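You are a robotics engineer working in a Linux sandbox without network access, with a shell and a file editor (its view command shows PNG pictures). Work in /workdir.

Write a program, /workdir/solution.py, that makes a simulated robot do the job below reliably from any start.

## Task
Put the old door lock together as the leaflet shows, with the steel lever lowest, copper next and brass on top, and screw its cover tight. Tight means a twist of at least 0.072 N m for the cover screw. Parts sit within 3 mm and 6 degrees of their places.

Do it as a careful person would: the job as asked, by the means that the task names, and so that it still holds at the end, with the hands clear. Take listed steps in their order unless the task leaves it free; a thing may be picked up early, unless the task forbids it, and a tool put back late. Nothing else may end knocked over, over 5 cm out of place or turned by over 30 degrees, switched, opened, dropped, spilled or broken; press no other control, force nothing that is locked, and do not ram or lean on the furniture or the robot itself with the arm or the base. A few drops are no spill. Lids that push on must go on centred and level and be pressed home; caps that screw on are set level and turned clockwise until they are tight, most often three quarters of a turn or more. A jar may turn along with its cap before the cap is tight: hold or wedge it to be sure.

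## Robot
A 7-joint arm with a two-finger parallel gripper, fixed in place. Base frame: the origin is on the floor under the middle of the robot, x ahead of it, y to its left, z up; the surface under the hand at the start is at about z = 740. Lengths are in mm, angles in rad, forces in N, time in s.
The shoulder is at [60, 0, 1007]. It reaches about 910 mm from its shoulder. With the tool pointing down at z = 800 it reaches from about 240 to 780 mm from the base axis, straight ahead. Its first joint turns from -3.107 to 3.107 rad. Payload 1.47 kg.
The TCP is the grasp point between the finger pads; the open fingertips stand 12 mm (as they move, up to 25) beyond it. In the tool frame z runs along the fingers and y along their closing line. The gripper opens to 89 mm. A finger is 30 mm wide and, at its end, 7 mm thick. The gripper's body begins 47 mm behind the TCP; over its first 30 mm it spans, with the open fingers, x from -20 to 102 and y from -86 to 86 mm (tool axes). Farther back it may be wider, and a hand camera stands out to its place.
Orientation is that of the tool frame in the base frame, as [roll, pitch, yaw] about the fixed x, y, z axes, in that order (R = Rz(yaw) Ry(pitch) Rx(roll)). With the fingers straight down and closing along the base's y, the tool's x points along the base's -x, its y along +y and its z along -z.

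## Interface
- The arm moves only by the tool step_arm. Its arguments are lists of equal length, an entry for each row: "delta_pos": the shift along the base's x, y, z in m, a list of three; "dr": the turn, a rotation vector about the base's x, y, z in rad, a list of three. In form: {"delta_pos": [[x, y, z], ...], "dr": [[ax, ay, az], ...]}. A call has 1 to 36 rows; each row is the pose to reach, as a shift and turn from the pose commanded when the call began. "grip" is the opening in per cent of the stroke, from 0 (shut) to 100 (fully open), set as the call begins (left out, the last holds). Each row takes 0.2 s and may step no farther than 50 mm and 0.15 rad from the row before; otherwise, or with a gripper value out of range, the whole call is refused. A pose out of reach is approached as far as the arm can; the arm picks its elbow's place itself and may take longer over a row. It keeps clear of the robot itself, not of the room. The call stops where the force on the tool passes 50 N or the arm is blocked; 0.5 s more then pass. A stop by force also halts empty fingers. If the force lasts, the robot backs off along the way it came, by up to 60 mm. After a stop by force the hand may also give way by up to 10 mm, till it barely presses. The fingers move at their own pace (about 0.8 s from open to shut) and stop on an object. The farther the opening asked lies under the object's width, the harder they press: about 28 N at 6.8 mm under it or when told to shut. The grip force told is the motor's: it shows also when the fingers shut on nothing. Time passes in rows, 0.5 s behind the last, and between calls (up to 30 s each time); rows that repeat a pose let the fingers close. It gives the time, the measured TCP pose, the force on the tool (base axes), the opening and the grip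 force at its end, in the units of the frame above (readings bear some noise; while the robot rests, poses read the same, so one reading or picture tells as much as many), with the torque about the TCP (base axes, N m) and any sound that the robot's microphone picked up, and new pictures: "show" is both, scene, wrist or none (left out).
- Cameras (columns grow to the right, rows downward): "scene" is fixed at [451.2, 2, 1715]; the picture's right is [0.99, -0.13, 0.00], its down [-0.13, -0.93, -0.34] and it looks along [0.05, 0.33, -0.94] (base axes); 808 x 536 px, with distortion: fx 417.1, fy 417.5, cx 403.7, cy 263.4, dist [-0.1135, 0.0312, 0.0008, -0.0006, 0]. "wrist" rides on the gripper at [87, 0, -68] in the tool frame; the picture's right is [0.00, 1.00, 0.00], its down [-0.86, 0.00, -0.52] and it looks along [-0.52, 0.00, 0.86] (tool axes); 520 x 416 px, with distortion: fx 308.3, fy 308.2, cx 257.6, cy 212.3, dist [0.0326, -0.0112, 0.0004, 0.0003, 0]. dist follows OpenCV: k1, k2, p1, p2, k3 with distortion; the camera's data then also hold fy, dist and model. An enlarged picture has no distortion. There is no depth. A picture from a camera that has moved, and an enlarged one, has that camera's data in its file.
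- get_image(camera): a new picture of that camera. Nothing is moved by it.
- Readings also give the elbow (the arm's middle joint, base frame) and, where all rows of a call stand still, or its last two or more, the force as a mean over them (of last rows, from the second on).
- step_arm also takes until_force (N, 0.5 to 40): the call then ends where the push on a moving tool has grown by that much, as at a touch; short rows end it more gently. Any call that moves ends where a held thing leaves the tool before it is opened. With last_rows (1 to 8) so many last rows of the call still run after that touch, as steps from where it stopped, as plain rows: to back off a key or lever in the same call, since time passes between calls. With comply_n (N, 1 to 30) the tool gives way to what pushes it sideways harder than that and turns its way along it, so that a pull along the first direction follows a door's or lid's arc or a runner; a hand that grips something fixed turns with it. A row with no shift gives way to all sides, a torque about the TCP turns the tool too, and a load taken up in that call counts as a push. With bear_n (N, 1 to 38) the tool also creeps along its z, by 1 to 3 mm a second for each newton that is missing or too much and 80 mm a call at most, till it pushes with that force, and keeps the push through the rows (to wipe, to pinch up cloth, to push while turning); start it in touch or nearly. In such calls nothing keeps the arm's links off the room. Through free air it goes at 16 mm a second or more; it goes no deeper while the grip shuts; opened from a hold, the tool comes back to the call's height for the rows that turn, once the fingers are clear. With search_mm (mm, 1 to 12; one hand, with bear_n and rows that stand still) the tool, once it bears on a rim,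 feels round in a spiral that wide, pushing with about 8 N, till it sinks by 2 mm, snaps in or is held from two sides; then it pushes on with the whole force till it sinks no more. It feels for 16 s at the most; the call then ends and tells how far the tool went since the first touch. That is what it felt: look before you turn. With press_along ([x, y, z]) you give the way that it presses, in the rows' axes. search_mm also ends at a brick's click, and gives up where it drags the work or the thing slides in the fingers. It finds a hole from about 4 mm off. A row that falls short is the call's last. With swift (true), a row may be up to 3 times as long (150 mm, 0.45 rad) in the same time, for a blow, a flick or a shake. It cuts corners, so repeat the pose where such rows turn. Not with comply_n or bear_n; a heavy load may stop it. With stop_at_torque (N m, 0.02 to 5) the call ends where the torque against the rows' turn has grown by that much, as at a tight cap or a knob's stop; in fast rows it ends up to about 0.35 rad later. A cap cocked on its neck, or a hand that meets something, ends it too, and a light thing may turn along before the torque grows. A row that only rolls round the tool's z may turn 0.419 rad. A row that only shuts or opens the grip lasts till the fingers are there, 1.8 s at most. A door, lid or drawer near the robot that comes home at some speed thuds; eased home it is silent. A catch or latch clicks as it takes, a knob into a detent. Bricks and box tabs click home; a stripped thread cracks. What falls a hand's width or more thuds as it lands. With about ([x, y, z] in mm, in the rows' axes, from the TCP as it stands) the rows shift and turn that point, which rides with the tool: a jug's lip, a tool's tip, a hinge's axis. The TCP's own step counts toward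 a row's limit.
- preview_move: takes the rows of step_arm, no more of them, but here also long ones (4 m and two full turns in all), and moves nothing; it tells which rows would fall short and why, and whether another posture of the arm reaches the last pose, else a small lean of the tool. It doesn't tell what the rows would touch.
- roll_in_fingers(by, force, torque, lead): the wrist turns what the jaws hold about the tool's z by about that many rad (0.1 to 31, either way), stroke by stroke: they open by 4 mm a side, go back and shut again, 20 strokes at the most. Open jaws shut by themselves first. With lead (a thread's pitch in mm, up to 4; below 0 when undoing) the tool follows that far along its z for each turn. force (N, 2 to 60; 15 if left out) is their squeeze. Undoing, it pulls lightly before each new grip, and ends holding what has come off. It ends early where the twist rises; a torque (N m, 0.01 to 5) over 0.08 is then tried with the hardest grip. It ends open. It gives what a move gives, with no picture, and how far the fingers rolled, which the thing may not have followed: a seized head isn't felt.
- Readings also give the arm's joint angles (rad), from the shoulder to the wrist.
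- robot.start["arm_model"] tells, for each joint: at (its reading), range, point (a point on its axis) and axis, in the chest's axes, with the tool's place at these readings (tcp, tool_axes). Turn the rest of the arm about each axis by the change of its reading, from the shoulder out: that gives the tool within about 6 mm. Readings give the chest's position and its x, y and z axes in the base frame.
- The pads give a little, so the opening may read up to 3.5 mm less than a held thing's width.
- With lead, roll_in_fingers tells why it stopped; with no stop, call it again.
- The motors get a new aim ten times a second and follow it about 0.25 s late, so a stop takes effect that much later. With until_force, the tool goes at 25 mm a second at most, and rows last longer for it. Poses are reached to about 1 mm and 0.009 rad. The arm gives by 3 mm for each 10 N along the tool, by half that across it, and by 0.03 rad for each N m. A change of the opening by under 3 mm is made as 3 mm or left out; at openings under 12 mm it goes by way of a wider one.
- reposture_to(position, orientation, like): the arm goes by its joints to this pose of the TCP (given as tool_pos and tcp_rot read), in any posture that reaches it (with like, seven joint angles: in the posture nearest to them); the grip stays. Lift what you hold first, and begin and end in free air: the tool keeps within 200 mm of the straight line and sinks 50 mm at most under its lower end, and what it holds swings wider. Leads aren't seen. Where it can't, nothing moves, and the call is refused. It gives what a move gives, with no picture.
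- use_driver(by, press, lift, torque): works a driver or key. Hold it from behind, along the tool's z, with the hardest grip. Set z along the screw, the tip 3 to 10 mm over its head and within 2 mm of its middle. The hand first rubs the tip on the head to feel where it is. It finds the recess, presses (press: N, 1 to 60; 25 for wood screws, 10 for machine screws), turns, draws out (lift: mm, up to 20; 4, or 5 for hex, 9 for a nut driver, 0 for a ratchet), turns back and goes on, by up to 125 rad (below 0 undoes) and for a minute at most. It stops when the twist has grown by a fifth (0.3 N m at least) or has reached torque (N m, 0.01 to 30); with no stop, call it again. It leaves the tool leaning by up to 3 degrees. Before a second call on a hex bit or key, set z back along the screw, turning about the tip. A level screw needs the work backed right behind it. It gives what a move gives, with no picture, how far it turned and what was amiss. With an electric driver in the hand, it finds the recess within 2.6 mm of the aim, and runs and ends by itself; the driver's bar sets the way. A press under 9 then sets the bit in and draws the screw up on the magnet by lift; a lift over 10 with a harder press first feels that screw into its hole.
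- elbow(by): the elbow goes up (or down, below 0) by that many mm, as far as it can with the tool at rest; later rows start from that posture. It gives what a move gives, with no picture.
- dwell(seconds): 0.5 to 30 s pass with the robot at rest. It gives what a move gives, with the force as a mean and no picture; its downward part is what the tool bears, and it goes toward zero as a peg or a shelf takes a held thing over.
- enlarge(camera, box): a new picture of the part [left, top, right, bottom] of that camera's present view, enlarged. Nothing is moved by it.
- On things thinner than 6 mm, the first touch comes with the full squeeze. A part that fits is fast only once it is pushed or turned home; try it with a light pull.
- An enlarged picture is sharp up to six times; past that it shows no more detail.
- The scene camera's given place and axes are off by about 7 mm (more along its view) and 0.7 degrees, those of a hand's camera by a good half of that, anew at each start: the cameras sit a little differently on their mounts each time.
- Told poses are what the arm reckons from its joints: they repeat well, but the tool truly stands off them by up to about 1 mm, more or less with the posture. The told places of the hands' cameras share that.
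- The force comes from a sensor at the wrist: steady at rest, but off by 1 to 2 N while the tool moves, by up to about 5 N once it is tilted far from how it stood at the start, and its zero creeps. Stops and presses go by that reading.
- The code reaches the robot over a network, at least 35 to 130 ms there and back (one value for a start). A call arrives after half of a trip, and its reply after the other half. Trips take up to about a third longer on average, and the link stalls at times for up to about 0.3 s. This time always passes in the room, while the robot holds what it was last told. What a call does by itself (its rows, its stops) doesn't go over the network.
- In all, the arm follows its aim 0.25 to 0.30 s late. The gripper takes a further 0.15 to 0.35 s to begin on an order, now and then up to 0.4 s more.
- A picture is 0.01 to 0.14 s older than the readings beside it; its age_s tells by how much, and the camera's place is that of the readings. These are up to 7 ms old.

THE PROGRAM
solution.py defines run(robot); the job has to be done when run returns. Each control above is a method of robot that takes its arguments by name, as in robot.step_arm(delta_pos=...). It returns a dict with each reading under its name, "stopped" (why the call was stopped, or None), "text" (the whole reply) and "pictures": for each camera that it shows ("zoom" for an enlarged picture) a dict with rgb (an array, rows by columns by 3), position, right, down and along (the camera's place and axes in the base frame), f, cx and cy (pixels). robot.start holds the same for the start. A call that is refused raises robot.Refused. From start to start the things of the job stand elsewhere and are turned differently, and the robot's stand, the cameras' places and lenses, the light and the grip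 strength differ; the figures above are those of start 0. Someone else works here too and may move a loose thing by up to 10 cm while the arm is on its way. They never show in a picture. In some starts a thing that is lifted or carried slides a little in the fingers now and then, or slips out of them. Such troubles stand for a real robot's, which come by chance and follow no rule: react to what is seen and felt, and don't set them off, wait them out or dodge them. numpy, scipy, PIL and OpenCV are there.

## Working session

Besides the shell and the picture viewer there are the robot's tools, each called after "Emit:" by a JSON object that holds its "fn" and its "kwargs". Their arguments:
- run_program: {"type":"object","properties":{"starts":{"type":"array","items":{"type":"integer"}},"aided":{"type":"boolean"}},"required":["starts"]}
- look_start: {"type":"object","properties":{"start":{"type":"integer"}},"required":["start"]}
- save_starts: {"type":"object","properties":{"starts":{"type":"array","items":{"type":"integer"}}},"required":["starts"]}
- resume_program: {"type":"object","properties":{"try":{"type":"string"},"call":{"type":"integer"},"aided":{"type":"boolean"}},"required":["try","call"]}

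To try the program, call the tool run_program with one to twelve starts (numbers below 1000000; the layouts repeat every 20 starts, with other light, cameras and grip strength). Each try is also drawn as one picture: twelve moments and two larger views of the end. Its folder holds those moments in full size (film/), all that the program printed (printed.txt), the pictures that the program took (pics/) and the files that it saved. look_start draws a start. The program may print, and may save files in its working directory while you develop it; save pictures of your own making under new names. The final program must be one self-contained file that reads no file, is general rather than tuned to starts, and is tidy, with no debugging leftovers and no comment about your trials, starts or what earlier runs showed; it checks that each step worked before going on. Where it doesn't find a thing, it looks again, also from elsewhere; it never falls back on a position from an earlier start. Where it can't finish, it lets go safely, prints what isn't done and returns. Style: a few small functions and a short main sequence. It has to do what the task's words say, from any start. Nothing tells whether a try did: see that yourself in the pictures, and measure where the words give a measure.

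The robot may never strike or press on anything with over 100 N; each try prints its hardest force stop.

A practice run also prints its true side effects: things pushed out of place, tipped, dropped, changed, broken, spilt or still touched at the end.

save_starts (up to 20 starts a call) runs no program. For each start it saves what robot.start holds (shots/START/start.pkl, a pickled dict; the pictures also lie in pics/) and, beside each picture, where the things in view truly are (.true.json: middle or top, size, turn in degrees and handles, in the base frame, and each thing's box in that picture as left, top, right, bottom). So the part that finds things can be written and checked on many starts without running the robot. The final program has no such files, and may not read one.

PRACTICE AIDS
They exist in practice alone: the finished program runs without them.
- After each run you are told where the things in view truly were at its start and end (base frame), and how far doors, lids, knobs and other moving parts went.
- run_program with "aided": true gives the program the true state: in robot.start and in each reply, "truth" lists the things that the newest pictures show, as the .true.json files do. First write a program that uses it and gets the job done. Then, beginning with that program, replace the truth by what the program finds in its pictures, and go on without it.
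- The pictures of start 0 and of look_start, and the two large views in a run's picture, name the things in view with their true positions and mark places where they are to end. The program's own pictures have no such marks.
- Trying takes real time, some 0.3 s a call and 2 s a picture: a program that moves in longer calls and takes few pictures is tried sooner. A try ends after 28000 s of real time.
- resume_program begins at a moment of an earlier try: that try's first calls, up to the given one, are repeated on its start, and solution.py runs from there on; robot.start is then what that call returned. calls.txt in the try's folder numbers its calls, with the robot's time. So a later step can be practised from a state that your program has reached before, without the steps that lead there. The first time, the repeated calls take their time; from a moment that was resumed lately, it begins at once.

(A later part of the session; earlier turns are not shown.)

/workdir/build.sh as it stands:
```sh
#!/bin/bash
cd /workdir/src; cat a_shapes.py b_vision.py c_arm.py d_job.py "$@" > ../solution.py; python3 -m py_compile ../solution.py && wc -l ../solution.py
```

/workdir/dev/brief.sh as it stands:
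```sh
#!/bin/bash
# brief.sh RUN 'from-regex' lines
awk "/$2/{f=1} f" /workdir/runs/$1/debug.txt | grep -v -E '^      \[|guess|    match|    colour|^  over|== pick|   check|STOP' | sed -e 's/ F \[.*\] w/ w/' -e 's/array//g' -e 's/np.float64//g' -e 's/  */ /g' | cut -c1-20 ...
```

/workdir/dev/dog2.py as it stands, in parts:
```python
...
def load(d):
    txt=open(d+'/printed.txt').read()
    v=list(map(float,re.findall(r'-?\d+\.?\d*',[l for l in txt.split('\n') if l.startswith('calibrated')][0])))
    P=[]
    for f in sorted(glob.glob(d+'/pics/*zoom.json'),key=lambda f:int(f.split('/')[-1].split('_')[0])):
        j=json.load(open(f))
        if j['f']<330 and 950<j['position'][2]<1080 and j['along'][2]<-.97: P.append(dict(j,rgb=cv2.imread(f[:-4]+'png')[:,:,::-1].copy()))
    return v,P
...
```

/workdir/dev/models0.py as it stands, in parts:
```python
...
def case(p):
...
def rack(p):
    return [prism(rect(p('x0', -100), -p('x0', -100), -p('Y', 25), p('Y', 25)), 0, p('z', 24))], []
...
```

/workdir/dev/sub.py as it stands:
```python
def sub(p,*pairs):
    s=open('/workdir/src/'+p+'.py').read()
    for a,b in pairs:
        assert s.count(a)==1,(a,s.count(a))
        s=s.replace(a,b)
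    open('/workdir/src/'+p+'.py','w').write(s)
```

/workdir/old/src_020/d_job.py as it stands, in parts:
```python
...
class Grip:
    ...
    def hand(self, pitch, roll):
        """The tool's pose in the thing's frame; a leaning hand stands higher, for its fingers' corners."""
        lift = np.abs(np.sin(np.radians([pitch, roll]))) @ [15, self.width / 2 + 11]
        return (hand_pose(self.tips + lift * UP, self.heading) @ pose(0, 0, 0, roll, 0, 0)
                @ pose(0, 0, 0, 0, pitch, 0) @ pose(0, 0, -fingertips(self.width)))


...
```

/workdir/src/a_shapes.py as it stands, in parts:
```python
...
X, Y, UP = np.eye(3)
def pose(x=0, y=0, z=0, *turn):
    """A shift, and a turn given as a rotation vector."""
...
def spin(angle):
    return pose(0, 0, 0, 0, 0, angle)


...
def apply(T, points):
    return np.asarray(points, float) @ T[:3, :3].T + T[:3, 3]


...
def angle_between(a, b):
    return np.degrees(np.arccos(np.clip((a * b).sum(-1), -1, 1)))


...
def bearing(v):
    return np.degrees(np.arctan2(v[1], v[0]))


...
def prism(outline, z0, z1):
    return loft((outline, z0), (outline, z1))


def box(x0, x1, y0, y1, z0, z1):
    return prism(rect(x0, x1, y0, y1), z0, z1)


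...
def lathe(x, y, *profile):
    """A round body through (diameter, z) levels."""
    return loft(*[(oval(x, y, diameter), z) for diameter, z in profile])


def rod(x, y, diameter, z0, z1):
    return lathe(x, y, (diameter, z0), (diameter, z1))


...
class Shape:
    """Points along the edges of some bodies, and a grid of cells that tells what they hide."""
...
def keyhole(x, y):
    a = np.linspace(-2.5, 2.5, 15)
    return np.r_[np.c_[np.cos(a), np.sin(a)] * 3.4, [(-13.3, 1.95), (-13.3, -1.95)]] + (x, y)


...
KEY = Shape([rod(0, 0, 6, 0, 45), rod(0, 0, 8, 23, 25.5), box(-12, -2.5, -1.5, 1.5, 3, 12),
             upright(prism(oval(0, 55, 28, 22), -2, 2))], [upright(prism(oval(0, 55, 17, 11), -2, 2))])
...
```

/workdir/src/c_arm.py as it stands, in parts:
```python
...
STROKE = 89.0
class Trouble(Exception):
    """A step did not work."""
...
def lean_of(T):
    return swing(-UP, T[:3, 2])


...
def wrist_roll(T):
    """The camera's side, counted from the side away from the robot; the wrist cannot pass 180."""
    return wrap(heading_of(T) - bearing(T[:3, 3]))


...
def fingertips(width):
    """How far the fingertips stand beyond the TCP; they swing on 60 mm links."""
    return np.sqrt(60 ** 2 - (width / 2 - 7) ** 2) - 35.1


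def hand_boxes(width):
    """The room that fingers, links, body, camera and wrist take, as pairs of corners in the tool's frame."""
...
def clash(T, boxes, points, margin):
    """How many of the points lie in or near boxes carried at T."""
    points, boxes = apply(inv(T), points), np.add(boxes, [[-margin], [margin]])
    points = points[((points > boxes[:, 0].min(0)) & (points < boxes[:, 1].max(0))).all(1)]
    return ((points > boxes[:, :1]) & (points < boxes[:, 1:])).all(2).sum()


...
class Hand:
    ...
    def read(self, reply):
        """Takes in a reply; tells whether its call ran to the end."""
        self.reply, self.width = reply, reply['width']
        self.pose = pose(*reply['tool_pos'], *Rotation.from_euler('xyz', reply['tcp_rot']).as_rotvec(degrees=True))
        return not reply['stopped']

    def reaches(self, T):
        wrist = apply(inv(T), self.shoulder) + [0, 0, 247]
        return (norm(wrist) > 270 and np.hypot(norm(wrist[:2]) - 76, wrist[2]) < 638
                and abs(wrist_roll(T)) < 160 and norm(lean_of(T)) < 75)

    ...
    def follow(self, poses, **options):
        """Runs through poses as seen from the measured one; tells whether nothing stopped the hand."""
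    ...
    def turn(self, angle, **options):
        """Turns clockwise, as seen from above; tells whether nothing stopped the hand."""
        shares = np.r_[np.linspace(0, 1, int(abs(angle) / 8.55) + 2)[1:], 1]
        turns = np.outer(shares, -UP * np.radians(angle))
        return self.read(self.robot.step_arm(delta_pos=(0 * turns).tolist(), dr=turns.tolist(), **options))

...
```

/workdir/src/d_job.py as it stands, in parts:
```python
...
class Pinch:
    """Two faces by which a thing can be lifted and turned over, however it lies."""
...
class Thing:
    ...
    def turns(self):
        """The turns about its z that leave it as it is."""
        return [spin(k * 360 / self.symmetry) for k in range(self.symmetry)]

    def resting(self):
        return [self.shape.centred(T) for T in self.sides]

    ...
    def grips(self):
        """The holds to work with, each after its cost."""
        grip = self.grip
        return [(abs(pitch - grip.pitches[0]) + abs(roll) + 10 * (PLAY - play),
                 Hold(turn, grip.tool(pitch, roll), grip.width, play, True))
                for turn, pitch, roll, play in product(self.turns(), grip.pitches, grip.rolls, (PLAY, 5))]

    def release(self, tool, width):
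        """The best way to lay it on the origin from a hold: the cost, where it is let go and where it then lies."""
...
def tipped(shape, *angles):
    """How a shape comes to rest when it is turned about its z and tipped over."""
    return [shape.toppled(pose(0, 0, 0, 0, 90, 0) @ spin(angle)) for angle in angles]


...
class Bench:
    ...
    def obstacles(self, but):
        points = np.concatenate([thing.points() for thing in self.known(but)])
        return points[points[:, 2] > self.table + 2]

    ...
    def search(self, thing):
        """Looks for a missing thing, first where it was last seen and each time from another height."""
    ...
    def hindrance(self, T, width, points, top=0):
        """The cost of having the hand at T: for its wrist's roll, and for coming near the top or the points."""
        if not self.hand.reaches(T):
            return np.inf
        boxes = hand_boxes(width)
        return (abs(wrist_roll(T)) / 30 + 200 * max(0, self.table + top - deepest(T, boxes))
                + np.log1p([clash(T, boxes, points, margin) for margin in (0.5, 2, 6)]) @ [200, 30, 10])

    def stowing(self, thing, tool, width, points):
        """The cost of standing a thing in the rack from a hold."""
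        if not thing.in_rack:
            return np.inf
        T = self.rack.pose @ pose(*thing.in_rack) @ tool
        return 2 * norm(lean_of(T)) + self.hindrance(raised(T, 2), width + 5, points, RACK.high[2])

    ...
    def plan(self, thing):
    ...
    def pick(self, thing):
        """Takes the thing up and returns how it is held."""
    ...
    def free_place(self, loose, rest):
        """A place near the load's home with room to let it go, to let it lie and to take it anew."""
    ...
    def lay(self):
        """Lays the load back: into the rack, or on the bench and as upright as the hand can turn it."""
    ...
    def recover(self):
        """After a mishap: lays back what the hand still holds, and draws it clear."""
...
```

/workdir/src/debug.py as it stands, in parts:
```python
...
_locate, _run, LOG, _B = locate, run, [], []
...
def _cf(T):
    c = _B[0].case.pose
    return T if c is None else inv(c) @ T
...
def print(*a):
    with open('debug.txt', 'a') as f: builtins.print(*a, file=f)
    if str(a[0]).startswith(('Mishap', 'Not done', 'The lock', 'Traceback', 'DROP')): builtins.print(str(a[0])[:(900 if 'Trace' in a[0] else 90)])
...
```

View /workdir/pics/a.png

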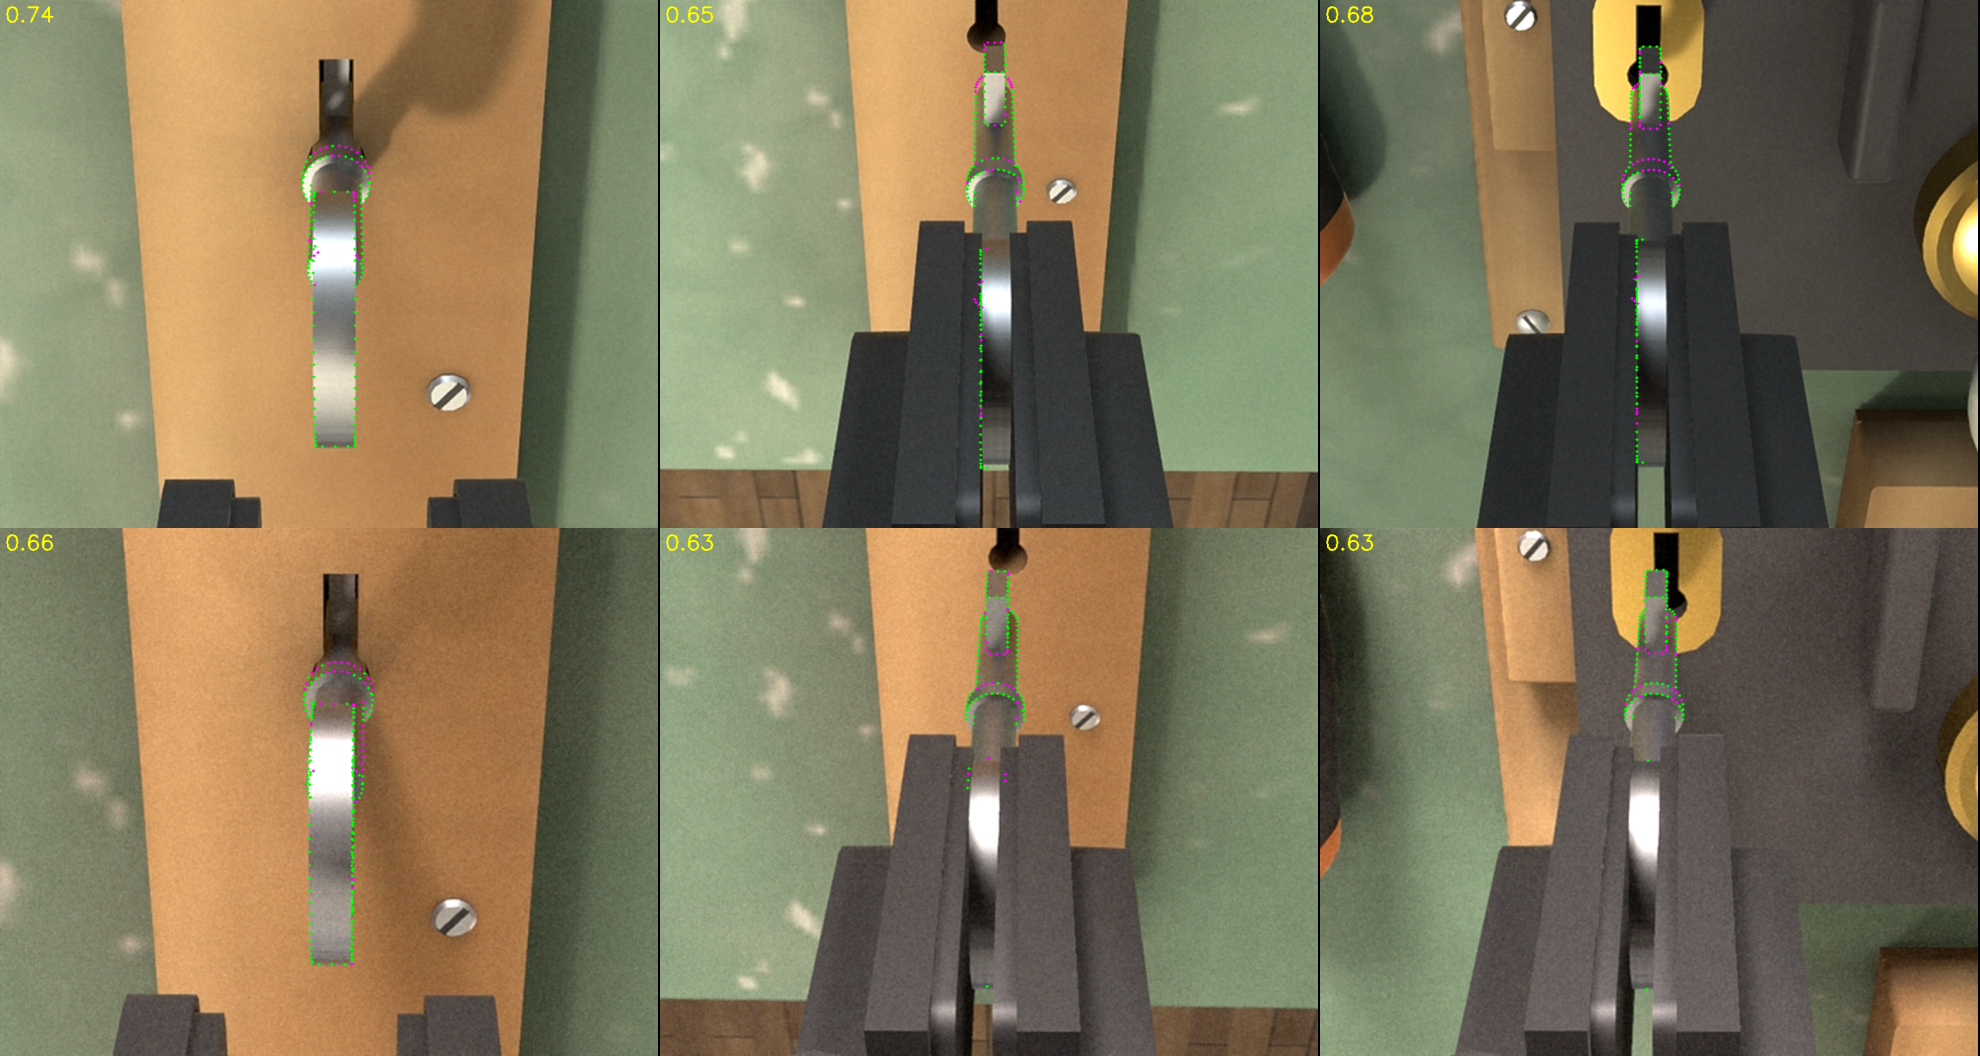

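```bash
cd /workdir/dev; python3 - <<'E'
from sub import sub
sub('a_shapes',
("KEY = Shape([rod(0, 0, 6, 0, 45), rod(0, 0, 8, 23, 25.5), box(-12, -2.5, -1.5, 1.5, 3, 12),",
 "KEY = Shape([lathe(0, 0, (3.6, 0), (6, 2), (6, 45)), rod(0, 0, 8, 23, 25.4), box(-12.5, -2.9, -1.5, 1.5, 5.6, 13.6),"),
("RACK = Shape([box(-100, 100, -25, 25, 0, 24)])",
 "RACK = Shape([box(-100, 100, -25, 25, 0, 24)],\n             [rod(-80, 0, 5.6, 16, 24.4), prism(keyhole(-15, 0), 4, 24.4), rod(65, 0, 11.8, 4, 24.4)])"))
sub('d_job',("in_rack=(-77.5, 0, 16)","in_rack=(-80, 0, 16)"),("in_rack=(67.5, 0, 4)","in_rack=(65, 0, 4)"),("in_rack=(-12.5, 0, 4)","in_rack=(-15, 0, 4)"))
E
cat > t_plan.py <<'E'
"""offline: plans for things lying on their sides"""
import sys,pickle,glob,time
exec(''.join(open(f'/workdir/src/{f}.py').read() for f in ('a_shapes','b_vision','c_arm','d_job')))
np.set_printoptions(precision=2,suppress=True,linewidth=200)
class R: start=pickle.load(open('/workdir/shots/0/start.pkl','rb'))
def bench():
    b=Bench(R); b.table=740
    b.case.pose=pose(428,379,761)@spin(-45); C=b.case.pose@pose(0,0,-21)
    b.leaflet.pose=pose(657,431,740)@spin(-38); b.rails.pose=b.tray.pose=C@pose(-219.5,-76); b.rack.pose=C@pose(235,40)
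    true={'latch bolt':(450,659,0,-43),'dead bolt':(300,596,0,-42),'hub':(585,406,0,-23),'steel lever':(219,481,14,-45),'copper lever':(258,520,14,-45),'brass lever':(179,441,14,-45),'cover':(526,131,0,-48),'rose':(656,323,0,-17),'screwdriver':(319,300,0,-44)}
    for t in [b.driver,*b.parts]:
        if t.in_rack: t.pose=b.rack.pose@pose(*t.in_rack)
        else: x,y,z,a=true[t.name]; t.pose=pose(x,y,740+z,0,0,a)@t.resting()[0]
        t.home=t.pose
    return b
def describe(b,t,hold):
    T=t.pose@hold.turn@hold.tool
    tip=apply(hold.tool,(0,0,fingertips(hold.width)))
    return f"{'WORK' if hold.works else 'pinch'} w{hold.width} play {hold.play} tip {tip.round()} pitch {np.degrees(np.arctan2(T[2,0],-T[2,2])):.0f} roll {wrist_roll(T):.0f}"
if __name__=='__main__':
    b=bench(); only=sys.argv[2:] 
    for t in [b.driver,*b.parts]:
        t0=time.time(); print(t.name,'at home:',describe(b,t,b.plan(t)),'%.1fs'%(time.time()-t0))
    rng=np.random.default_rng(int(sys.argv[1]) if len(sys.argv)>1 else 0)
    for t in [*b.parts[:7],b.parts[7],b.driver,*b.parts[8:]]:
        if not(t.name in('copper lever','steel lever') or only and t.name not in only):
          for k,side in enumerate(t.resting()):
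            home=t.home
            t.pose=b.case.pose@pose(-90,135,-21,0,0,rng.uniform(0,360))@side
            print(t.name,'side',k,side[2,:3])
            for step in range(4):
                t0=time.time(); hold=b.plan(t); t1=time.time()
                if hold.works and (step or t is not b.driver): print('    ',describe(b,t,hold)); break
                b.load,b.held,b.hand.width=t,inv(hold.tool),hold.width
                cost,loose,rest=t.release(hold.tool,hold.width); st=b.stowing(t,hold.tool,hold.width,b.obstacles(t))
                if st<cost:
                    H=b.rack.pose@pose(*t.in_rack)@hold.tool
                    print('    ',describe(b,t,hold),'| STOW cost %.0f lean %.0f roll %.0f %.1fs'%(st,np.degrees(np.arctan2(H[2,0],-H[2,2])),wrist_roll(H),t1-t0)); t.pose=b.rack.pose@pose(*t.in_rack); continue
                place=b.free_place(loose,rest); H=place@loose@hold.tool
                print('    ',describe(b,t,hold),'| cost %.0f tilt %.0f fall %.0f lean %.0f rest %.0f'%(cost,angle_between(loose[2,:3],UP),apply(loose,t.shape.hull)[:,2].min(),np.degrees(np.arctan2(H[2,0],-H[2,2])),angle_between(rest[2,:3],UP)),'at',(inv(b.case.pose)@place)[:2,3],round(bearing((inv(b.case.pose)@place)[:3,0])),'%.1fs %.1fs'%(t1-t0,time.time()-t1))
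                t.pose=t.home=place@rest
            t.pose=t.home=home
        if t.base: t.pose=t.base.pose@pose(*t.seat)
E
cd ..; ./build.sh debug.py; cd dev; time python3 t_plan.py 0
```

```text
1409 ../solution.py
screwdriver at home: WORK w32 play 9 tip [148.   0.  -1.] pitch 52 roll 101 0.0s
hub at home: WORK w22 play 9 tip [0. 2. 5.] pitch 0 roll -148 0.0s
dead bolt at home: WORK w20 play 9 tip [ 3.  0. -1.] pitch 0 roll 75 0.0s
latch bolt at home: pinch w5.5 play 9 tip [39.  1. 15.] pitch 54 roll -6 0.2s
steel lever at home: WORK w25.6 play 9 tip [-25.  -1.  -2.] pitch 0 roll 70 0.0s
copper lever at home: WORK w26.7 play 9 tip [-25.  -1.  -2.] pitch 0 roll 72 0.0s
brass lever at home: WORK w28 play 9 tip [-25.  -2.  -2.] pitch 0 roll 68 0.0s
cover at home: WORK w7 play 9 tip [ 0. -4.  5.] pitch 0 roll 118 0.0s
screw at home: WORK w8.6 play 9 tip [ 0.  0. 13.] pitch 0 roll -58 0.0s
rose at home: WORK w46 play 9 tip [ 0.  6. -1.] pitch 0 roll -13 0.0s
knob at home: WORK w50.4 play 9 tip [ 0.  0. 50.] pitch 0 roll 29 0.0s
key at home: WORK w4 play 9 tip [ 0.  0. 48.] pitch 0 roll 113 0.0s
hub side 0 [0. 0. 1.]
     WORK w22 play 9 tip [0. 2. 5.] pitch 0 roll -135
hub side 1 [ 0.  0. -1.]
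     pinch w39 play 9 tip [-9.  0. 11.] pitch 36 roll 3 | cost 391 tilt 108 fall 5 lean -36 rest 90 at [140. 120.] 82 0.6s 2.0s
     pinch w39 play 9 tip [-10.   0.  10.] pitch 0 roll -84 | cost 59 tilt 24 fall 1 lean 66 rest 0 at [140. -20.] -58 0.5s 18.5s
     WORK w22 play 9 tip [0. 2. 5.] pitch 0 roll 139
hub side 2 [-1.   0.1  0. ]
     pinch w39 play 9 tip [ 8.  0. 13.] pitch 9 roll -80 | cost 66 tilt 33 fall -0 lean 66 rest 0 at [-120.  140.] 22 0.4s 9.7s
     WORK w22 play 9 tip [0. 2. 5.] pitch 0 roll 15
hub side 3 [-0.91  0.42 -0.  ]
     pinch w18.8 play 9 tip [5. 3. 9.] pitch 18 roll 1 | cost 332 tilt 90 fall 0 lean -0 rest 90 at [ 91.92 130.11] 22 0.5s 0.4s
     pinch w39 play 9 tip [10.  0. 10.] pitch 0 roll -148 | cost 59 tilt 24 fall 1 lean 66 rest 0 at [-120.  140.] 22 0.3s 10.4s
     WORK w22 play 9 tip [0. 2. 5.] pitch 0 roll 15
hub side 4 [-0.91 -0.42 -0.  ]
     pinch w37.5 play 9 tip [1. 1. 1.] pitch 36 roll 19 | cost 42 tilt 21 fall 1 lean -33 rest 0 at [100. 140.] -18 0.4s 0.7s
     WORK w22 play 9 tip [0. 2. 8.] pitch 10 roll -7
dead bolt side 0 [0. 0. 1.]
     WORK w20 play 9 tip [ 3.  0. -1.] pitch 0 roll 54
dead bolt side 1 [ 0.01 -0.   -1.  ]
     pinch w20 play 9 tip [41.  0. -9.] pitch 63 roll -61 | cost 90 tilt 50 fall 0 lean -66 rest 0 at [-240.   60.] 23 0.1s 0.5s
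     WORK w20 play 9 tip [ 3.  0. -1.] pitch 0 roll 95
dead bolt side 2 [-0.03  1.    0.  ]
     pinch w14.3 play 9 tip [-55.   4.   7.] pitch 54 roll -11 | cost 346 tilt 90 fall 0 lean 54 rest 90 at [-243.95   62.93] 3 0.1s 0.2s
     pinch w33.9 play 9 tip [-48.  10.   4.] pitch 63 roll -21 | cost 8 tilt 0 fall -0 lean -27 rest 0 at [-240.  100.] 83 0.1s 1.0s
     WORK w20 play 9 tip [ 3.  0. -1.] pitch 0 roll 156
dead bolt side 3 [-0.03 -1.    0.  ]
     pinch w14.3 play 9 tip [-55.  -4.   7.] pitch 54 roll -76 | cost 346 tilt 90 fall -0 lean 54 rest 90 at [-243.95   62.93] -137 0.1s 1.8s
     pinch w33.9 play 9 tip [-48. -10.   4.] pitch 63 roll 30 | cost 8 tilt 0 fall -0 lean -27 rest 0 at [-240.   80.] 143 0.1s 0.8s
     WORK w20 play 9 tip [ 3.  0. -1.] pitch 0 roll -145
latch bolt side 0 [0. 0. 1.]
     WORK w6 play 9 tip [11.  0.  2.] pitch 0 roll 63
latch bolt side 1 [ 0.  0. -1.]
     pinch w6 play 9 tip [ 3.  0. -5.] pitch 54 roll 20 | cost 202 tilt 66 fall 18 lean -60 rest 0 at [-260.  120.] 2 0.2s 1.1s
     WORK w6 play 9 tip [11.  0.  2.] pitch 0 roll 75
latch bolt side 2 [ 0.03  1.   -0.  ]
     pinch w5.5 play 9 tip [39. 13. -3.] pitch 36 roll 0 | cost 39 tilt 21 fall -0 lean -33 rest 0 at [-180.  140.] -78 0.1s 0.7s
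     WORK w6 play 9 tip [11.  0.  2.] pitch 0 roll 0
latch bolt side 3 [ 0.03 -1.    0.  ]
     pinch w5.5 play 9 tip [39. -4.  6.] pitch 0 roll -54 | cost 53 tilt 24 fall 0 lean 66 rest 0 at [-200.  160.] -18 0.1s 0.4s
     WORK w6 play 9 tip [11.  0.  2.] pitch 0 roll 60
brass lever side 0 [0. 0. 1.]
     pinch w24 play 9 tip [-56.   0.  -2.] pitch 0 roll -85 | cost 0 tilt 0 fall -0 lean 0 rest 0 at [-160.   40.] 0 0.2s 4.3s
     WORK w28 play 9 tip [-25.  -2.  -2.] pitch 0 roll 79
brass lever side 1 [ 0.  0. -1.]
     pinch w28 play 9 tip [-36.  -2.  -6.] pitch 45 roll -12 | cost 253 tilt 75 fall 26 lean -60 rest 0 at [-280.   60.] 0 0.2s 4.6s
     WORK w28 play 9 tip [-25.  -2.  -2.] pitch 0 roll 69
cover side 0 [0. 0. 1.]
     WORK w7 play 9 tip [ 0. -4.  5.] pitch 0 roll 149
screw side 0 [-0.99  0.    0.11]
     pinch w8.6 play 9 tip [-0. -4. 18.] pitch 0 roll 37 | cost 299 tilt 83 fall 0 lean 0 rest 83 at [160. -20.] 20 0.7s 1.8s
     pinch w8.6 play 9 tip [-10.   0.  12.] pitch 63 roll 41 | STOW cost 70 lean -20 roll 106 0.6s
     WORK w8.6 play 9 tip [ 0.  0. 13.] pitch 0 roll -58
screwdriver side 0 [0.05 0.   1.  ]
     WORK w32 play 9 tip [148.   0.  -0.] pitch 57 roll -85 | cost 18 tilt 3 fall -0 lean 57 rest 3 at [ -21.21 -132.94] -19 0.0s 0.3s
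     WORK w32 play 9 tip [148.   0.  -0.] pitch 57 roll 81
rose side 0 [0. 0. 1.]
     WORK w46 play 9 tip [ 0.  6. -1.] pitch 0 roll 103
rose side 1 [ 0.  0. -1.]
     pinch w46 play 9 tip [ 7.  0. -4.] pitch 63 roll -63 | cost 275 tilt 63 fall 34 lean -54 rest 0 at [200. 140.] 8 0.7s 0.7s
     WORK w46 play 9 tip [ 0.  6. -1.] pitch 0 roll -33
knob side 0 [-0.94  0.    0.35]
     pinch w50.4 play 9 tip [ 2.  0. 49.] pitch 36 roll 108 | STOW cost 70 lean -33 roll 133 1.9s
     WORK w50.4 play 9 tip [ 0.  0. 50.] pitch 0 roll 29
knob side 1 [-0.9   0.27  0.34]
     pinch w50.4 play 9 tip [ 0. 13. 54.] pitch 0 roll 138 | cost 234 tilt 70 fall 0 lean 0 rest 70 at [280. -40.] 0 1.9s 10.0s
     pinch w50.4 play 9 tip [ 0.  4. 50.] pitch -27 roll 30 | STOW cost 86 lean 43 roll 29 1.8s
     WORK w50.4 play 9 tip [ 0.  0. 50.] pitch 0 roll 29
knob side 2 [-0.68  0.66  0.33]
     pinch w50.4 play 9 tip [-0.  0. 48.] pitch 45 roll -24 | STOW cost 54 lean -25 roll 88 1.9s
     WORK w50.4 play 9 tip [ 0.  0. 50.] pitch 0 roll 29
knob side 3 [-0.27  0.9   0.34]
     pinch w50.4 play 9 tip [-0.  0. 48.] pitch 45 roll -34 | STOW cost 52 lean -25 roll 58 1.8s
     WORK w50.4 play 9 tip [ 0.  0. 50.] pitch 0 roll 29
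key side 0 [ 0.01  1.   -0.05]
     pinch w28 play 9 tip [ 0. -0. 56.] pitch 9 roll 126 | cost 337 tilt 93 fall -0 lean 9 rest 93 at [220. 120.] 0 0.1s 0.9s
     pinch w28 play 9 tip [ 0. -2. 54.] pitch -0 roll 21 | cost 334 tilt 93 fall 0 lean -0 rest 93 at [220. 120.] 0 0.0s 0.2s
     pinch w28 play 9 tip [ 0. -2. 54.] pitch 0 roll 21 | cost 334 tilt 93 fall -0 lean -0 rest 93 at [220. 120.] 0 0.0s 0.2s
     pinch w28 play 9 tip [ 0. -2. 54.] pitch 0 roll 21 | cost 334 tilt 93 fall -0 lean -0 rest 93 at [220. 120.] 0 0.0s 0.2s
key side 1 [ 0.01 -1.   -0.05]
     pinch w28 play 9 tip [ 0. -2. 59.] pitch 18 roll 43 | cost 339 tilt 93 fall 0 lean 18 rest 93 at [220. -40.] 0 0.1s 4.6s
     pinch w28 play 9 tip [ 0. -4. 46.] pitch -27 roll 25 | STOW cost 132 lean 66 roll 24 0.1s
     WORK w4 play 9 tip [ 0.  0. 48.] pitch 0 roll 113
real	1m33.511s
user	1m33.545s
sys	0m0.116s
```

```bash
cd /workdir/dev; grep -h -A6 -E '== pick latch' ../runs/022_start0/debug.txt ../runs/020_start0/debug.txt | grep plan | head; grep -h LEAFLET ../runs/022_start0/debug.txt | head -2; cat > t_key.py <<'E'
from t_plan import *
b=bench()
t=b.parts[2]; pts=b.obstacles(t)
for c,h in t.grips(): T=t.pose@h.tool; print(c,b.hand.reaches(T),b.hindrance(T,h.width+h.play,pts),[clash(T,hand_boxes(h.width+h.play),pts,m) for m in(.5,2,6)], apply(inv(T),b.hand.shoulder)+[0,0,247])
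for t in b.parts[:-1]: t.pose=t.base.pose@pose(*t.seat)
t=b.parts[-1]; pts=b.obstacles(t)
for side in t.resting():
    up=side[2,:3]
    for s in 1,-1:
        for pitch in -36,-27,45,54,63:
            tool=t.pinches[0].tool(up,s,pitch); H=b.rack.pose@pose(*t.in_rack)@tool
            print(up,s,pitch,'clash',clash(tool,hand_boxes(30),t.shape.points,0),'stow %.0f'%b.stowing(t,tool,28,pts),'lean %.0f roll %.0f'%(norm(lean_of(H)),wrist_roll(H)),b.hand.reaches(H))
E
python3 t_key.py
```

```text
   plan pinch 5.5 tip [39.  1. 15.] pitch 54 slant 0 roll -7 play 9 clash [0, 0, 0] up [0.   0.01 1.  ]
   plan WORK 6 tip [11.  0.  2.] pitch 0 slant 0 roll 81 play 9 clash [0, 0, 0] up [-0.  0.  1.]
   plan (-20, 0, 1) lean [18. -0.  0.] roll 79 play 9 clash [0, 0, 0]
   plan (-20, 0, 1) lean [26.77  9.34 -0.  ] roll 49 play 9 clash [0, 0, 0]
   plan (-20, 0, 1) lean [26.08 18.66 -0.  ] roll 48 play 9 clash [0, 0, 0]
   plan (-20, 0, 1) lean [26.08 18.66 -0.  ] roll 44 play 9 clash [0, 0, 0]
   plan (-20, 0, 1) lean [16.63 27.42 -0.  ] roll 40 play 9 clash [0, 0, 0]
   plan (11, 0, 2) lean [ 0. -0.  0.] roll 94 play 9 clash [0, 0, 0]
      [30] LEAFLET fit 0.85 at [113. 296. 112.] moved [112.5   -5.93   0.01] [-0.    0.    7.06] 0.2s
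0 False inf [np.int64(0), np.int64(0), np.int64(0)] [-153.09 -748.01    6.97]
40 False inf [np.int64(0), np.int64(0), np.int64(0)] [-153.09 -748.01    6.97]
[ 0.01  1.   -0.05] 1 -36 clash 0 stow inf lean 129 roll 22 False
[ 0.01  1.   -0.05] 1 -27 clash 0 stow inf lean 120 roll 22 False
[ 0.01  1.   -0.05] 1 45 clash 0 stow inf lean 48 roll 22 False
[ 0.01  1.   -0.05] 1 54 clash 0 stow inf lean 39 roll 22 False
[ 0.01  1.   -0.05] 1 63 clash 0 stow inf lean 30 roll 22 False
[ 0.01  1.   -0.05] -1 -36 clash 0 stow inf lean 57 roll -158 False
[ 0.01  1.   -0.05] -1 -27 clash 0 stow inf lean 66 roll -158 False
[ 0.01  1.   -0.05] -1 45 clash 0 stow inf lean 138 roll -158 False
[ 0.01  1.   -0.05] -1 54 clash 0 stow inf lean 147 roll -158 False
[ 0.01  1.   -0.05] -1 63 clash 0 stow inf lean 156 roll -158 False
[ 0.01 -1.   -0.05] 1 -36 clash 0 stow 114 lean 57 roll 24 True
[ 0.01 -1.   -0.05] 1 -27 clash 0 stow 132 lean 66 roll 24 True
[ 0.01 -1.   -0.05] 1 45 clash 0 stow inf lean 138 roll 24 False
[ 0.01 -1.   -0.05] 1 54 clash 0 stow inf lean 147 roll 23 False
[ 0.01 -1.   -0.05] 1 63 clash 0 stow inf lean 156 roll 23 False
[ 0.01 -1.   -0.05] -1 -36 clash 0 stow inf lean 129 roll -156 False
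[ 0.01 -1.   -0.05] -1 -27 clash 0 stow inf lean 120 roll -156 False
[ 0.01 -1.   -0.05] -1 45 clash 0 stow 1973 lean 48 roll -156 True
[ 0.01 -1.   -0.05] -1 54 clash 0 stow 83 lean 39 roll -157 True
[ 0.01 -1.   -0.05] -1 63 clash 0 stow 65 lean 30 roll -157 True
```

```bash
cd /workdir/dev; python3 - <<'E'
from sub import sub
sub('d_job',
("""        sides = np.array([(side @ turn)[2, :3] for side in self.resting() for turn in self.turns()])
        wrong = np.interp(angle_between(rests, UP), [20, 90, 180], [0, 330, 440])
        wrong = maximum_filter1d(wrong + 1000 * ((rests @ sides.T).max(1) < 0.9), 9)
""","""        off = np.min([[angle_between(rests, (side @ turn)[2, :3]) for side in self.sides] for turn in self.turns()], 0)
        wrong = np.interp(off[0], [20, 90, 180], [0, 330, 440]) + 250 * bool(self.in_rack) + 1000 * (off.min(0) > 25)
        wrong = maximum_filter1d(wrong, 9)
"""),
("# how it can lie on a flat top, the usual way first","# how it can lie on a flat top, the best way first"),
("sides=tipped(KEY, 90, -90), pinches=[Pinch((0, 0, 53.5), X, 28, 2.5)])]",
 "sides=tipped(KEY, -90, 90),\n              pinches=[Pinch((0, 0, 53.5), X, 28, 2.5), Pinch((0, 0, 33), UP, 66, 3)])]"))
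E
python3 t_plan.py 1 key knob screw | tail -28
cat > ../src/trial.py <<'E'


# parts are laid on a wrong side or released on purpose, to try the recovery
_rng = np.random.default_rng()
SKIP = {'dead bolt', 'steel lever', 'copper lever', 'brass lever', 'screwdriver'}
FLIP = {'hub': (1, 2, 3, 4), 'latch bolt': (2, 3), 'rose': (1,)}
DROP = {n: _rng.uniform(0.15, 0.6) for n in ('screw', 'knob', 'key')}
ATTEMPTS = 4
_along, _grips, _persist = Hand.run_along, Thing.grips, Bench.persist
def _run_along(self, poses):
    b = _B[0]
    if b.load is not None and b.load.name in DROP and len(poses) > 4:
        share = DROP.pop(b.load.name)
        way = np.cumsum([norm((B - A)[:3, 3]) for A, B in zip([self.pose] + poses, poses)])
        k = max(1, int(np.searchsorted(way, share * way[-1])))
        _along(self, poses[:k])
        print(f'DROP {b.load.name} share {share:.2f} at {apply(_cf(self.pose @ b.held), b.load.shape.middle).round()}')
        self.follow([self.pose] * 3, grip=min(100.0, (self.width + 8) / STROKE * 100))
        self.follow([self.pose] * 3, grip=0.0)
        raise Trouble('released')
    _along(self, poses)
Hand.run_along = _run_along
def _spoil(bench, part):
    if part.pose is None: bench.search(part)
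    sides, k = part.sides, _rng.choice(FLIP[part.name])
    print(f'DROP {part.name} onto side {k} {sides[k][2, :3]}')
    part.sides, Thing.grips = [sides[k], *sides], lambda t: []
    try:
        bench.pick(part); bench.lay()
    finally:
        part.sides, Thing.grips = sides, _grips
def _go_on(self, step, thing):
    if thing.name in SKIP or step is run_down: return
    if thing.name in FLIP:
        try: _spoil(self, thing)
        except Trouble as t:
            print('Mishap in spoiling', t); self.recover()
        print('== spoilt')
    try:
        _persist(self, step, thing)
    except Trouble as t:
        print('Not done:', t)
        if thing.name == 'cover': raise
Bench.persist = _go_on
E
cd ..; ./build.sh debug.py trial.py
```

```text
knob at home: WORK w50.4 play 9 tip [ 0.  0. 50.] pitch 0 roll 29 0.0s
key at home: WORK w4 play 9 tip [ 0.  0. 48.] pitch 0 roll 113 0.0s
screw side 0 [-0.99  0.    0.11]
     pinch w8.6 play 9 tip [-1.  0. 13.] pitch -18 roll 89 | cost 255 tilt 83 fall -0 lean -18 rest 83 at [160. -20.] -40 1.1s 2.9s
     pinch w8.6 play 9 tip [-10.   0.  12.] pitch 63 roll 72 | STOW cost 70 lean -20 roll 106 0.6s
     WORK w8.6 play 9 tip [ 0.  0. 13.] pitch 0 roll -58
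knob side 0 [-0.94  0.    0.35]
     pinch w50.4 play 9 tip [ 1. -0. 48.] pitch 45 roll 59 | STOW cost 50 lean -24 roll -76 2.0s
     WORK w50.4 play 9 tip [ 0.  0. 50.] pitch 0 roll 29
knob side 1 [-0.9   0.27  0.34]
     pinch w50.4 play 9 tip [13. -3. 54.] pitch -0 roll 140 | cost 252 tilt 70 fall 0 lean 0 rest 70 at [280. -40.] 20 1.8s 3.7s
     pinch w50.4 play 9 tip [ 0.  2. 52.] pitch 63 roll 103 | STOW cost 15 lean -7 roll 14 2.1s
     WORK w50.4 play 9 tip [ 0.  0. 50.] pitch 0 roll 29
knob side 2 [-0.68  0.66  0.33]
     pinch w50.4 play 9 tip [ 1.  1. 50.] pitch 54 roll 56 | STOW cost 33 lean -16 roll -31 2.0s
     WORK w50.4 play 9 tip [ 0.  0. 50.] pitch 0 roll 29
knob side 3 [-0.27  0.9   0.34]
     pinch w50.4 play 9 tip [ 0. 13. 54.] pitch 0 roll 10 | STOW cost 140 lean 70 roll 29 2.0s
     WORK w50.4 play 9 tip [ 0.  0. 50.] pitch 0 roll 29
key side 0 [ 0.01 -1.   -0.05]
     pinch w66 play 9 tip [-0.  3. 33.] pitch 0 roll 148 | cost 254 tilt 90 fall -0 lean 0 rest 93 at [220. -80.] 20 0.2s 10.6s
     pinch w28 play 9 tip [ 0. -9. 44.] pitch 54 roll -135 | STOW cost 83 lean -39 roll -157 0.1s
     WORK w4 play 9 tip [ 0.  0. 48.] pitch 0 roll 113
key side 1 [ 0.01  1.   -0.05]
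     pinch w28 play 9 tip [ 0. -2. 54.] pitch 0 roll -156 | cost 684 tilt 93 fall 0 lean 0 rest 93 at [220. -40.] 0 0.1s 1.3s
     pinch w28 play 9 tip [ 0. 11. 46.] pitch 63 roll 27 | cost 365 tilt 21 fall 0 lean -51 rest 93 at [220. -40.] -120 0.1s 1.4s
     pinch w28 play 9 tip [  0. -11.  46.] pitch 63 roll 89 | STOW cost 65 lean -30 roll -157 0.2s
     WORK w4 play 9 tip [ 0.  0. 48.] pitch 0 roll 113
1454 ../solution.py
```

Emit:
{"fn": "run_program", "kwargs": {"starts": [0,4], "aided": true}}

```text
start 0: the program ran to its end; ended at 2500 s after 924 calls; force stops 0; side effects: none; picture: runs/023_start0/film.png
truly, at the start (base frame, mm): latch bolt middle [450.0, 659.0, 747.0], turned -43.0 degrees; dead bolt middle [300.0, 596.0, 748.0], turned -42.0 degrees; spindle hub middle [585.0, 406.0, 750.0], turned -23.0 degrees; steel lever middle [219.0, 481.0, 755.0], turned -45.0 degrees; copper lever middle [258.0, 520.0, 755.0], turned -45.0 degrees; brass lever middle [179.0, 441.0, 755.0], turned -45.0 degrees; lock cover middle [526.0, 131.0, 748.0], turned -48.0 degrees; knob rose middle [656.0, 323.0, 744.0], turned -17.0 degrees; door knob middle [668.0, 194.0, 781.0], turned -45.0 degrees; door key middle [612.0, 251.0, 777.0], turned -45.0 degrees; cover screw middle [566.0, 297.0, 766.0], turned -45.0 degrees; cross screwdriver middle [319.0, 300.0, 755.0], turned 136.0 degrees
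truly, at the end (base frame, mm): latch bolt middle [418.0, 432.0, 768.0], turned -45.0 degrees; dead bolt middle [300.0, 596.0, 748.0], turned -42.0 degrees; steel lever middle [219.0, 481.0, 755.0], turned -45.0 degrees; copper lever middle [258.0, 520.0, 755.0], turned -45.0 degrees; brass lever middle [179.0, 441.0, 755.0], turned -45.0 degrees; lock cover middle [428.0, 378.0, 785.0], turned -45.0 degrees; knob rose middle [472.0, 376.0, 785.0], turned 14.0 degrees; door knob middle [472.0, 377.0, 801.0], turned 40.0 degrees; door key middle [517.0, 179.0, 753.0], turned -160.0 degrees; end post middle [159.0, 760.0, 820.0], turned -45.0 degrees; end post middle [113.0, 714.0, 820.0], turned -45.0 degrees; acorn finial middle [64.0, 665.0, 778.0], turned -45.0 degrees; cross screwdriver middle [319.0, 300.0, 755.0], turned 136.0 degrees; acorn finial middle [21.0, 622.0, 778.0], turned -45.0 degrees; leaflet middle [715.0, 508.0, 873.0], turned -38.0 degrees
DROP hub onto side 3 [-0.91  0.42 -0.  ]
DROP latch bolt onto side 2 [ 0.03  1.   -0.  ]
DROP screw share 0.25 at [115.  33.  55.]
Mishap with the screw: released
Mishap with the screw: something was in the way of the fingers
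Mishap with the screw: something was in the way of the fingers
Mishap with the screw: it was not found
Not done:
DROP rose onto side 1 [ 0.  0. -1.]
DROP knob share 0.58 at [150.  34. 102.]
Mishap with the knob: released
DROP key share 0.42 at [139.   9.  67.]
Mishap with the key: released
Mishap with the key: it was not found
Mishap with the key: it was not found
Mishap with the key: it was not found
Not done:
The lock is put together; its screw held 0.00 N m.

start 4: the program ran to its end; ended at 3763 s after 1107 calls; force stops 0; side effects: lock knob on the floor; picture: runs/023_start4/film.png
truly, at the start (base frame, mm): latch bolt middle [693.0, 211.0, 747.0], turned -93.0 degrees; dead bolt middle [636.0, 192.0, 748.0], turned -82.0 degrees; spindle hub middle [698.0, -226.0, 750.0], turned -57.0 degrees; steel lever middle [495.0, 185.0, 755.0], turned -90.0 degrees; copper lever middle [557.0, 185.0, 755.0], turned -89.0 degrees; brass lever middle [438.0, 185.0, 755.0], turned -90.0 degrees; lock cover middle [471.0, -289.0, 748.0], turned -78.0 degrees; knob rose middle [789.0, -243.0, 744.0], turned -80.0 degrees; door knob middle [610.0, -335.0, 781.0], turned -90.0 degrees; door key middle [610.0, -255.0, 777.0], turned -90.0 degrees; cover screw middle [610.0, -190.0, 766.0], turned -90.0 degrees; cross screwdriver middle [433.0, -53.0, 755.0], turned 91.0 degrees; acorn finial middle [455.0, 425.0, 778.0], turned -90.0 degrees; end post middle [585.0, 425.0, 820.0], turned -90.0 degrees; acorn finial middle [515.0, 425.0, 778.0], turned -90.0 degrees; leaflet middle [836.0, 39.0, 873.0], turned -90.0 degrees
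truly, at the end (base frame, mm): latch bolt middle [600.0, 11.0, 768.0], turned -91.0 degrees; dead bolt middle [636.0, 192.0, 748.0], turned -82.0 degrees; spindle hub middle [544.0, -162.0, 751.0], turned -165.0 degrees; steel lever middle [495.0, 185.0, 755.0], turned -90.0 degrees; copper lever middle [557.0, 185.0, 755.0], turned -89.0 degrees; brass lever middle [438.0, 185.0, 755.0], turned -90.0 degrees; lock cover middle [570.0, -35.0, 785.0], turned -90.0 degrees; knob rose middle [600.0, -67.0, 785.0], turned -133.0 degrees; door knob middle [252.0, -443.0, 16.0], turned 55.0 degrees; door key middle [580.0, -153.0, 762.0], turned -91.0 degrees; cover screw middle [603.0, -152.0, 750.0], turned -61.0 degrees; leaflet middle [836.0, 39.0, 873.0], turned -90.0 degrees; end post middle [650.0, 425.0, 820.0], turned -90.0 degrees; end post middle [585.0, 425.0, 820.0], turned -90.0 degrees; acorn finial middle [515.0, 425.0, 778.0], turned -90.0 degrees; acorn finial middle [455.0, 425.0, 778.0], turned -90.0 degrees
DROP hub onto side 4 [-0.91 -0.42 -0.  ]
Mishap with the hub: it was not found
Mishap with the hub: it was not found
Mishap with the hub: it was not found
Mishap with the hub: it was not found
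Not done:
DROP latch bolt onto side 2 [ 0.03  1.   -0.  ]
DROP screw share 0.25 at [117.  32.  55.]
Mishap with the screw: released
Mishap with the screw: it was not found
Mishap with the screw: it was not found
Mishap with the screw: it was not found
Not done:
DROP rose onto side 1 [ 0.  0. -1.]
Mishap with the rose: it was no longer where it had been seen
DROP knob share 0.43 at [211.  34.  92.]
Mishap with the knob: released
Mishap with the knob: it was not found
Mishap with the knob: it was not found
Mishap with the knob: it was not found
Not done:
DROP key share 0.44 at [139.   8.  69.]
Mishap with the key: released
Mishap with the key: it was not found
Mishap with the key: it was not found
Mishap with the key: it was not found
Not done:
The lock is put together; its screw held 0.00 N m.
```

```bash
cd /workdir; dev/brief.sh 023_start0 'DROP screw' 50; echo ......; dev/brief.sh 023_start0 'DROP key' 20
```

```text
DROP screw share 0.25 at [115. 33. 55.]
Mishap with the screw: released
 unwind [0.583, 0.422, 0.012, 1.737, -0.003, 0.986, 0.646]
 -> [0.707, -0.328, 0.101, 2.1, 0.002, 0.951, 0.086]
 found screw (([537., 335., 744.]), 75) [([538.0, 334.0, 743.0], -17.0, 'tilt', 81, [736.0, 750.0])]
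 inspected screw (([536.6, 334.3, 743.7]), 'z axis', ([0.25, 0.96, 0.11]), 76, 'log', 518) [([538.0, 334.0, 743.0], -17.0, 'tilt', 81, [736.0, 750.0])]
 plan pinch 8.6 tip [ 0. 0. 23.] pitch 18 slant 0 roll 43 play 9 clash [11, 18, 95] up [-0.99 0. 0.11]
 lowered 15.91 [4.51 0.38] t 695.2 w 18.0
Mishap with the screw: something was in the way of the fingers
 unwind [0.291, 0.464, 0.298, 1.981, 0.18, 0.492, -0.934]
 -> [0.724, -0.33, 0.087, 2.101, -0.009, 0.949, 0.093]
 found screw (([537., 334., 745.]), 75) [([538.0, 334.0, 743.0], -17.0, 'tilt', 81, [736.0, 750.0])]
 inspected screw (([536.8, 334.4, 743.9]), 'z axis', ([0.24, 0.96, 0.11]), 76, 'log', 647) [([538.0, 334.0, 743.0], -17.0, 'tilt', 81, [736.0, 750.0])]
 plan pinch 8.6 tip [-0. 0. 23.] pitch -18 slant 0 roll -136 play 9 clash [11, 16, 88] up [-0.99 0. 0.11]
 lowered 16.21 [-4.55 -0.58] t 822.6 w 18.0
Mishap with the screw: something was in the way of the fingers
 unwind [0.897, 0.476, -0.347, 1.946, 0.667, 0.606, 1.899]
 -> [0.731, -0.33, 0.084, 2.101, -0.016, 0.949, 0.098]
 found screw (([168., 457., 767.]), 54) [([538.0, 334.0, 743.0], -17.0, 'tilt', 81, [736.0, 750.0])]
 inspected screw None [([538.0, 334.0, 743.0], -17.0, 'tilt', 81, [736.0, 750.0])]
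Mishap with the screw: it was not found
Not done: the screw could not be handled
DROP rose onto side 1 [ 0. 0. -1.]
 plan pinch 46 tip [ 0. 0. -1.] pitch 0 slant 0 roll -11 play 9 clash [0, 0, 0] up [-0.01 0. 1. ]
 lowered -0.28 [ 0.1 -0.26] t 1012.4 w 54.7
 shut 46.1
 held [ 0.29 0.04 -0.06] [-0.2 0.21 0.01] t 1016.7 w 46.1
== lay rose at [200. 122.] 60 tilt 0 fall 0 lean 0 roll -11 rest [ 0. -0. 1.]
 lowered 0.05 [ 0.53 -0.38] t 1053.4 w 46.1
== spoilt
 plan WORK 46 tip [ 0. 6. -1.] pitch 0 slant 0 roll -11 play 9 clash [0, 0, 0] up [ 0. -0. 1.]
 lowered -0.15 [ 0.46 -0.14] t 1067.6 w 54.7
 shut 46.1
 held [-0.58 -0.93 -0.25] [-0.05 0.13 0.26] t 1071.4 w 46.1
== put rose 1071.4
 held [0.99 0.23 0.25] [ 0.03 0.18 -0.01] t 1075.9 w 46.1
 lowered 0.21 [-0.39 0.46] t 1088.0 w 46.1
 plan WORK 50.4 tip [ 0. 0. 50.] pitch 0 slant 0 roll 29 play 9 clash [0, 0, 0] up [-0. -0.01 1. ]
 lowered 0.36 [ 0.76 -0.05] t 1106.2 w 58.8
 shut 49.9
 held [ 0.94 -0.23 0.28] [-0.26 -0.18 0.33] t 1110.5 w 49.9
== put knob 1110.5
DROP knob share 0.58 at [150. 34. 102.]
Mishap with the knob: released
 unwind [0.777, 0.408, -0.291, 1.618, 0.129, 1.134, -0.342]
 -> [0.726, -0.332, 0.087, 2.105, -0.01, 0.948, 0.096]
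 found knob (([545., 306., 772.]), 27) [([546.0, 308.0, 774.0], 131.0, 'tilt', 120, [733.0, 814.0])]
 inspected knob (([545.3, 307.9, 775.2]), 'z axis', ([-0.55, 0.67, -0.5 ]), -52, 'log', 1312) [([546.0, 308.0, 774.0], 131.0, 'tilt', 120, [733.0, 814.0])]
 plan pinch 50.4 tip [12. -3. 66.] pitch 0 slant 12 roll 106 play 9 clash [0, 0, 17] up [-0.87 0.02 -0.5 ]
 lowered -0.54 [0.03 0.14] t 1474.5 w 58.8
......
DROP key share 0.42 at [139. 9. 67.]
Mishap with the key: released
 unwind [0.497, 0.339, 0.054, 1.789, -0.023, 1.026, -1.798]
 -> [0.726, -0.328, 0.091, 2.1, -0.017, 0.953, 0.101]
 found key (([491., 266., 747.]), -77) [([492.0, 268.0, 743.0], -76.0, 'tilt', 90, [739.0, 747.0])]
 inspected key (([490.3, 268.2, 743.7]), 'z axis', ([-0.97, -0.25, 0. ]), -76, 'log', 1698) [([492.0, 268.0, 743.0], -76.0, 'tilt', 90, [739.0, 747.0])]
 plan pinch 66 tip [-6. 11. 33.] pitch 63 slant 0 roll 77 play 9 clash [0, 3, 28] up [0.07 1. 0. ]
 lowered -1.40 [-1.39 0.55] t 1936.0 w 75.6
 shut 66.7
 held [-0.05 -0.16 0.21] [-0.09 0.19 0.22] t 1940.0 w 66.7
== lay key at [220. -40.] -20 tilt 90 fall 26 lean -45 roll -84 rest [ 0.01 -1. -0.05]
 lowered -4.80 [3.57 0. ] t 1958.4 w 66.7
 found key None [([517.0, 179.0, 753.0], -160.0, 'tilt', 87, [737.0, 768.0])]
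Mishap with the key: it was not found
 unwind [1.084, 0.267, 0.044, 1.74, -0.08, 0.716, 0.138]
 -> [0.728, -0.33, 0.084, 2.101, -0.007, 0.951, 0.094]
 found key None [([517.0, 179.0, 753.0], -160.0, 'tilt', 87, [737.0, 768.0])]
Mishap with the key: it was not found
 unwind [0.881, 0.351, 0.26, 1.841, -0.237, 0.55, 0.257]
 -> [0.723, -0.328, 0.087, 2.098, -0.005, 0.955, 0.086]
```

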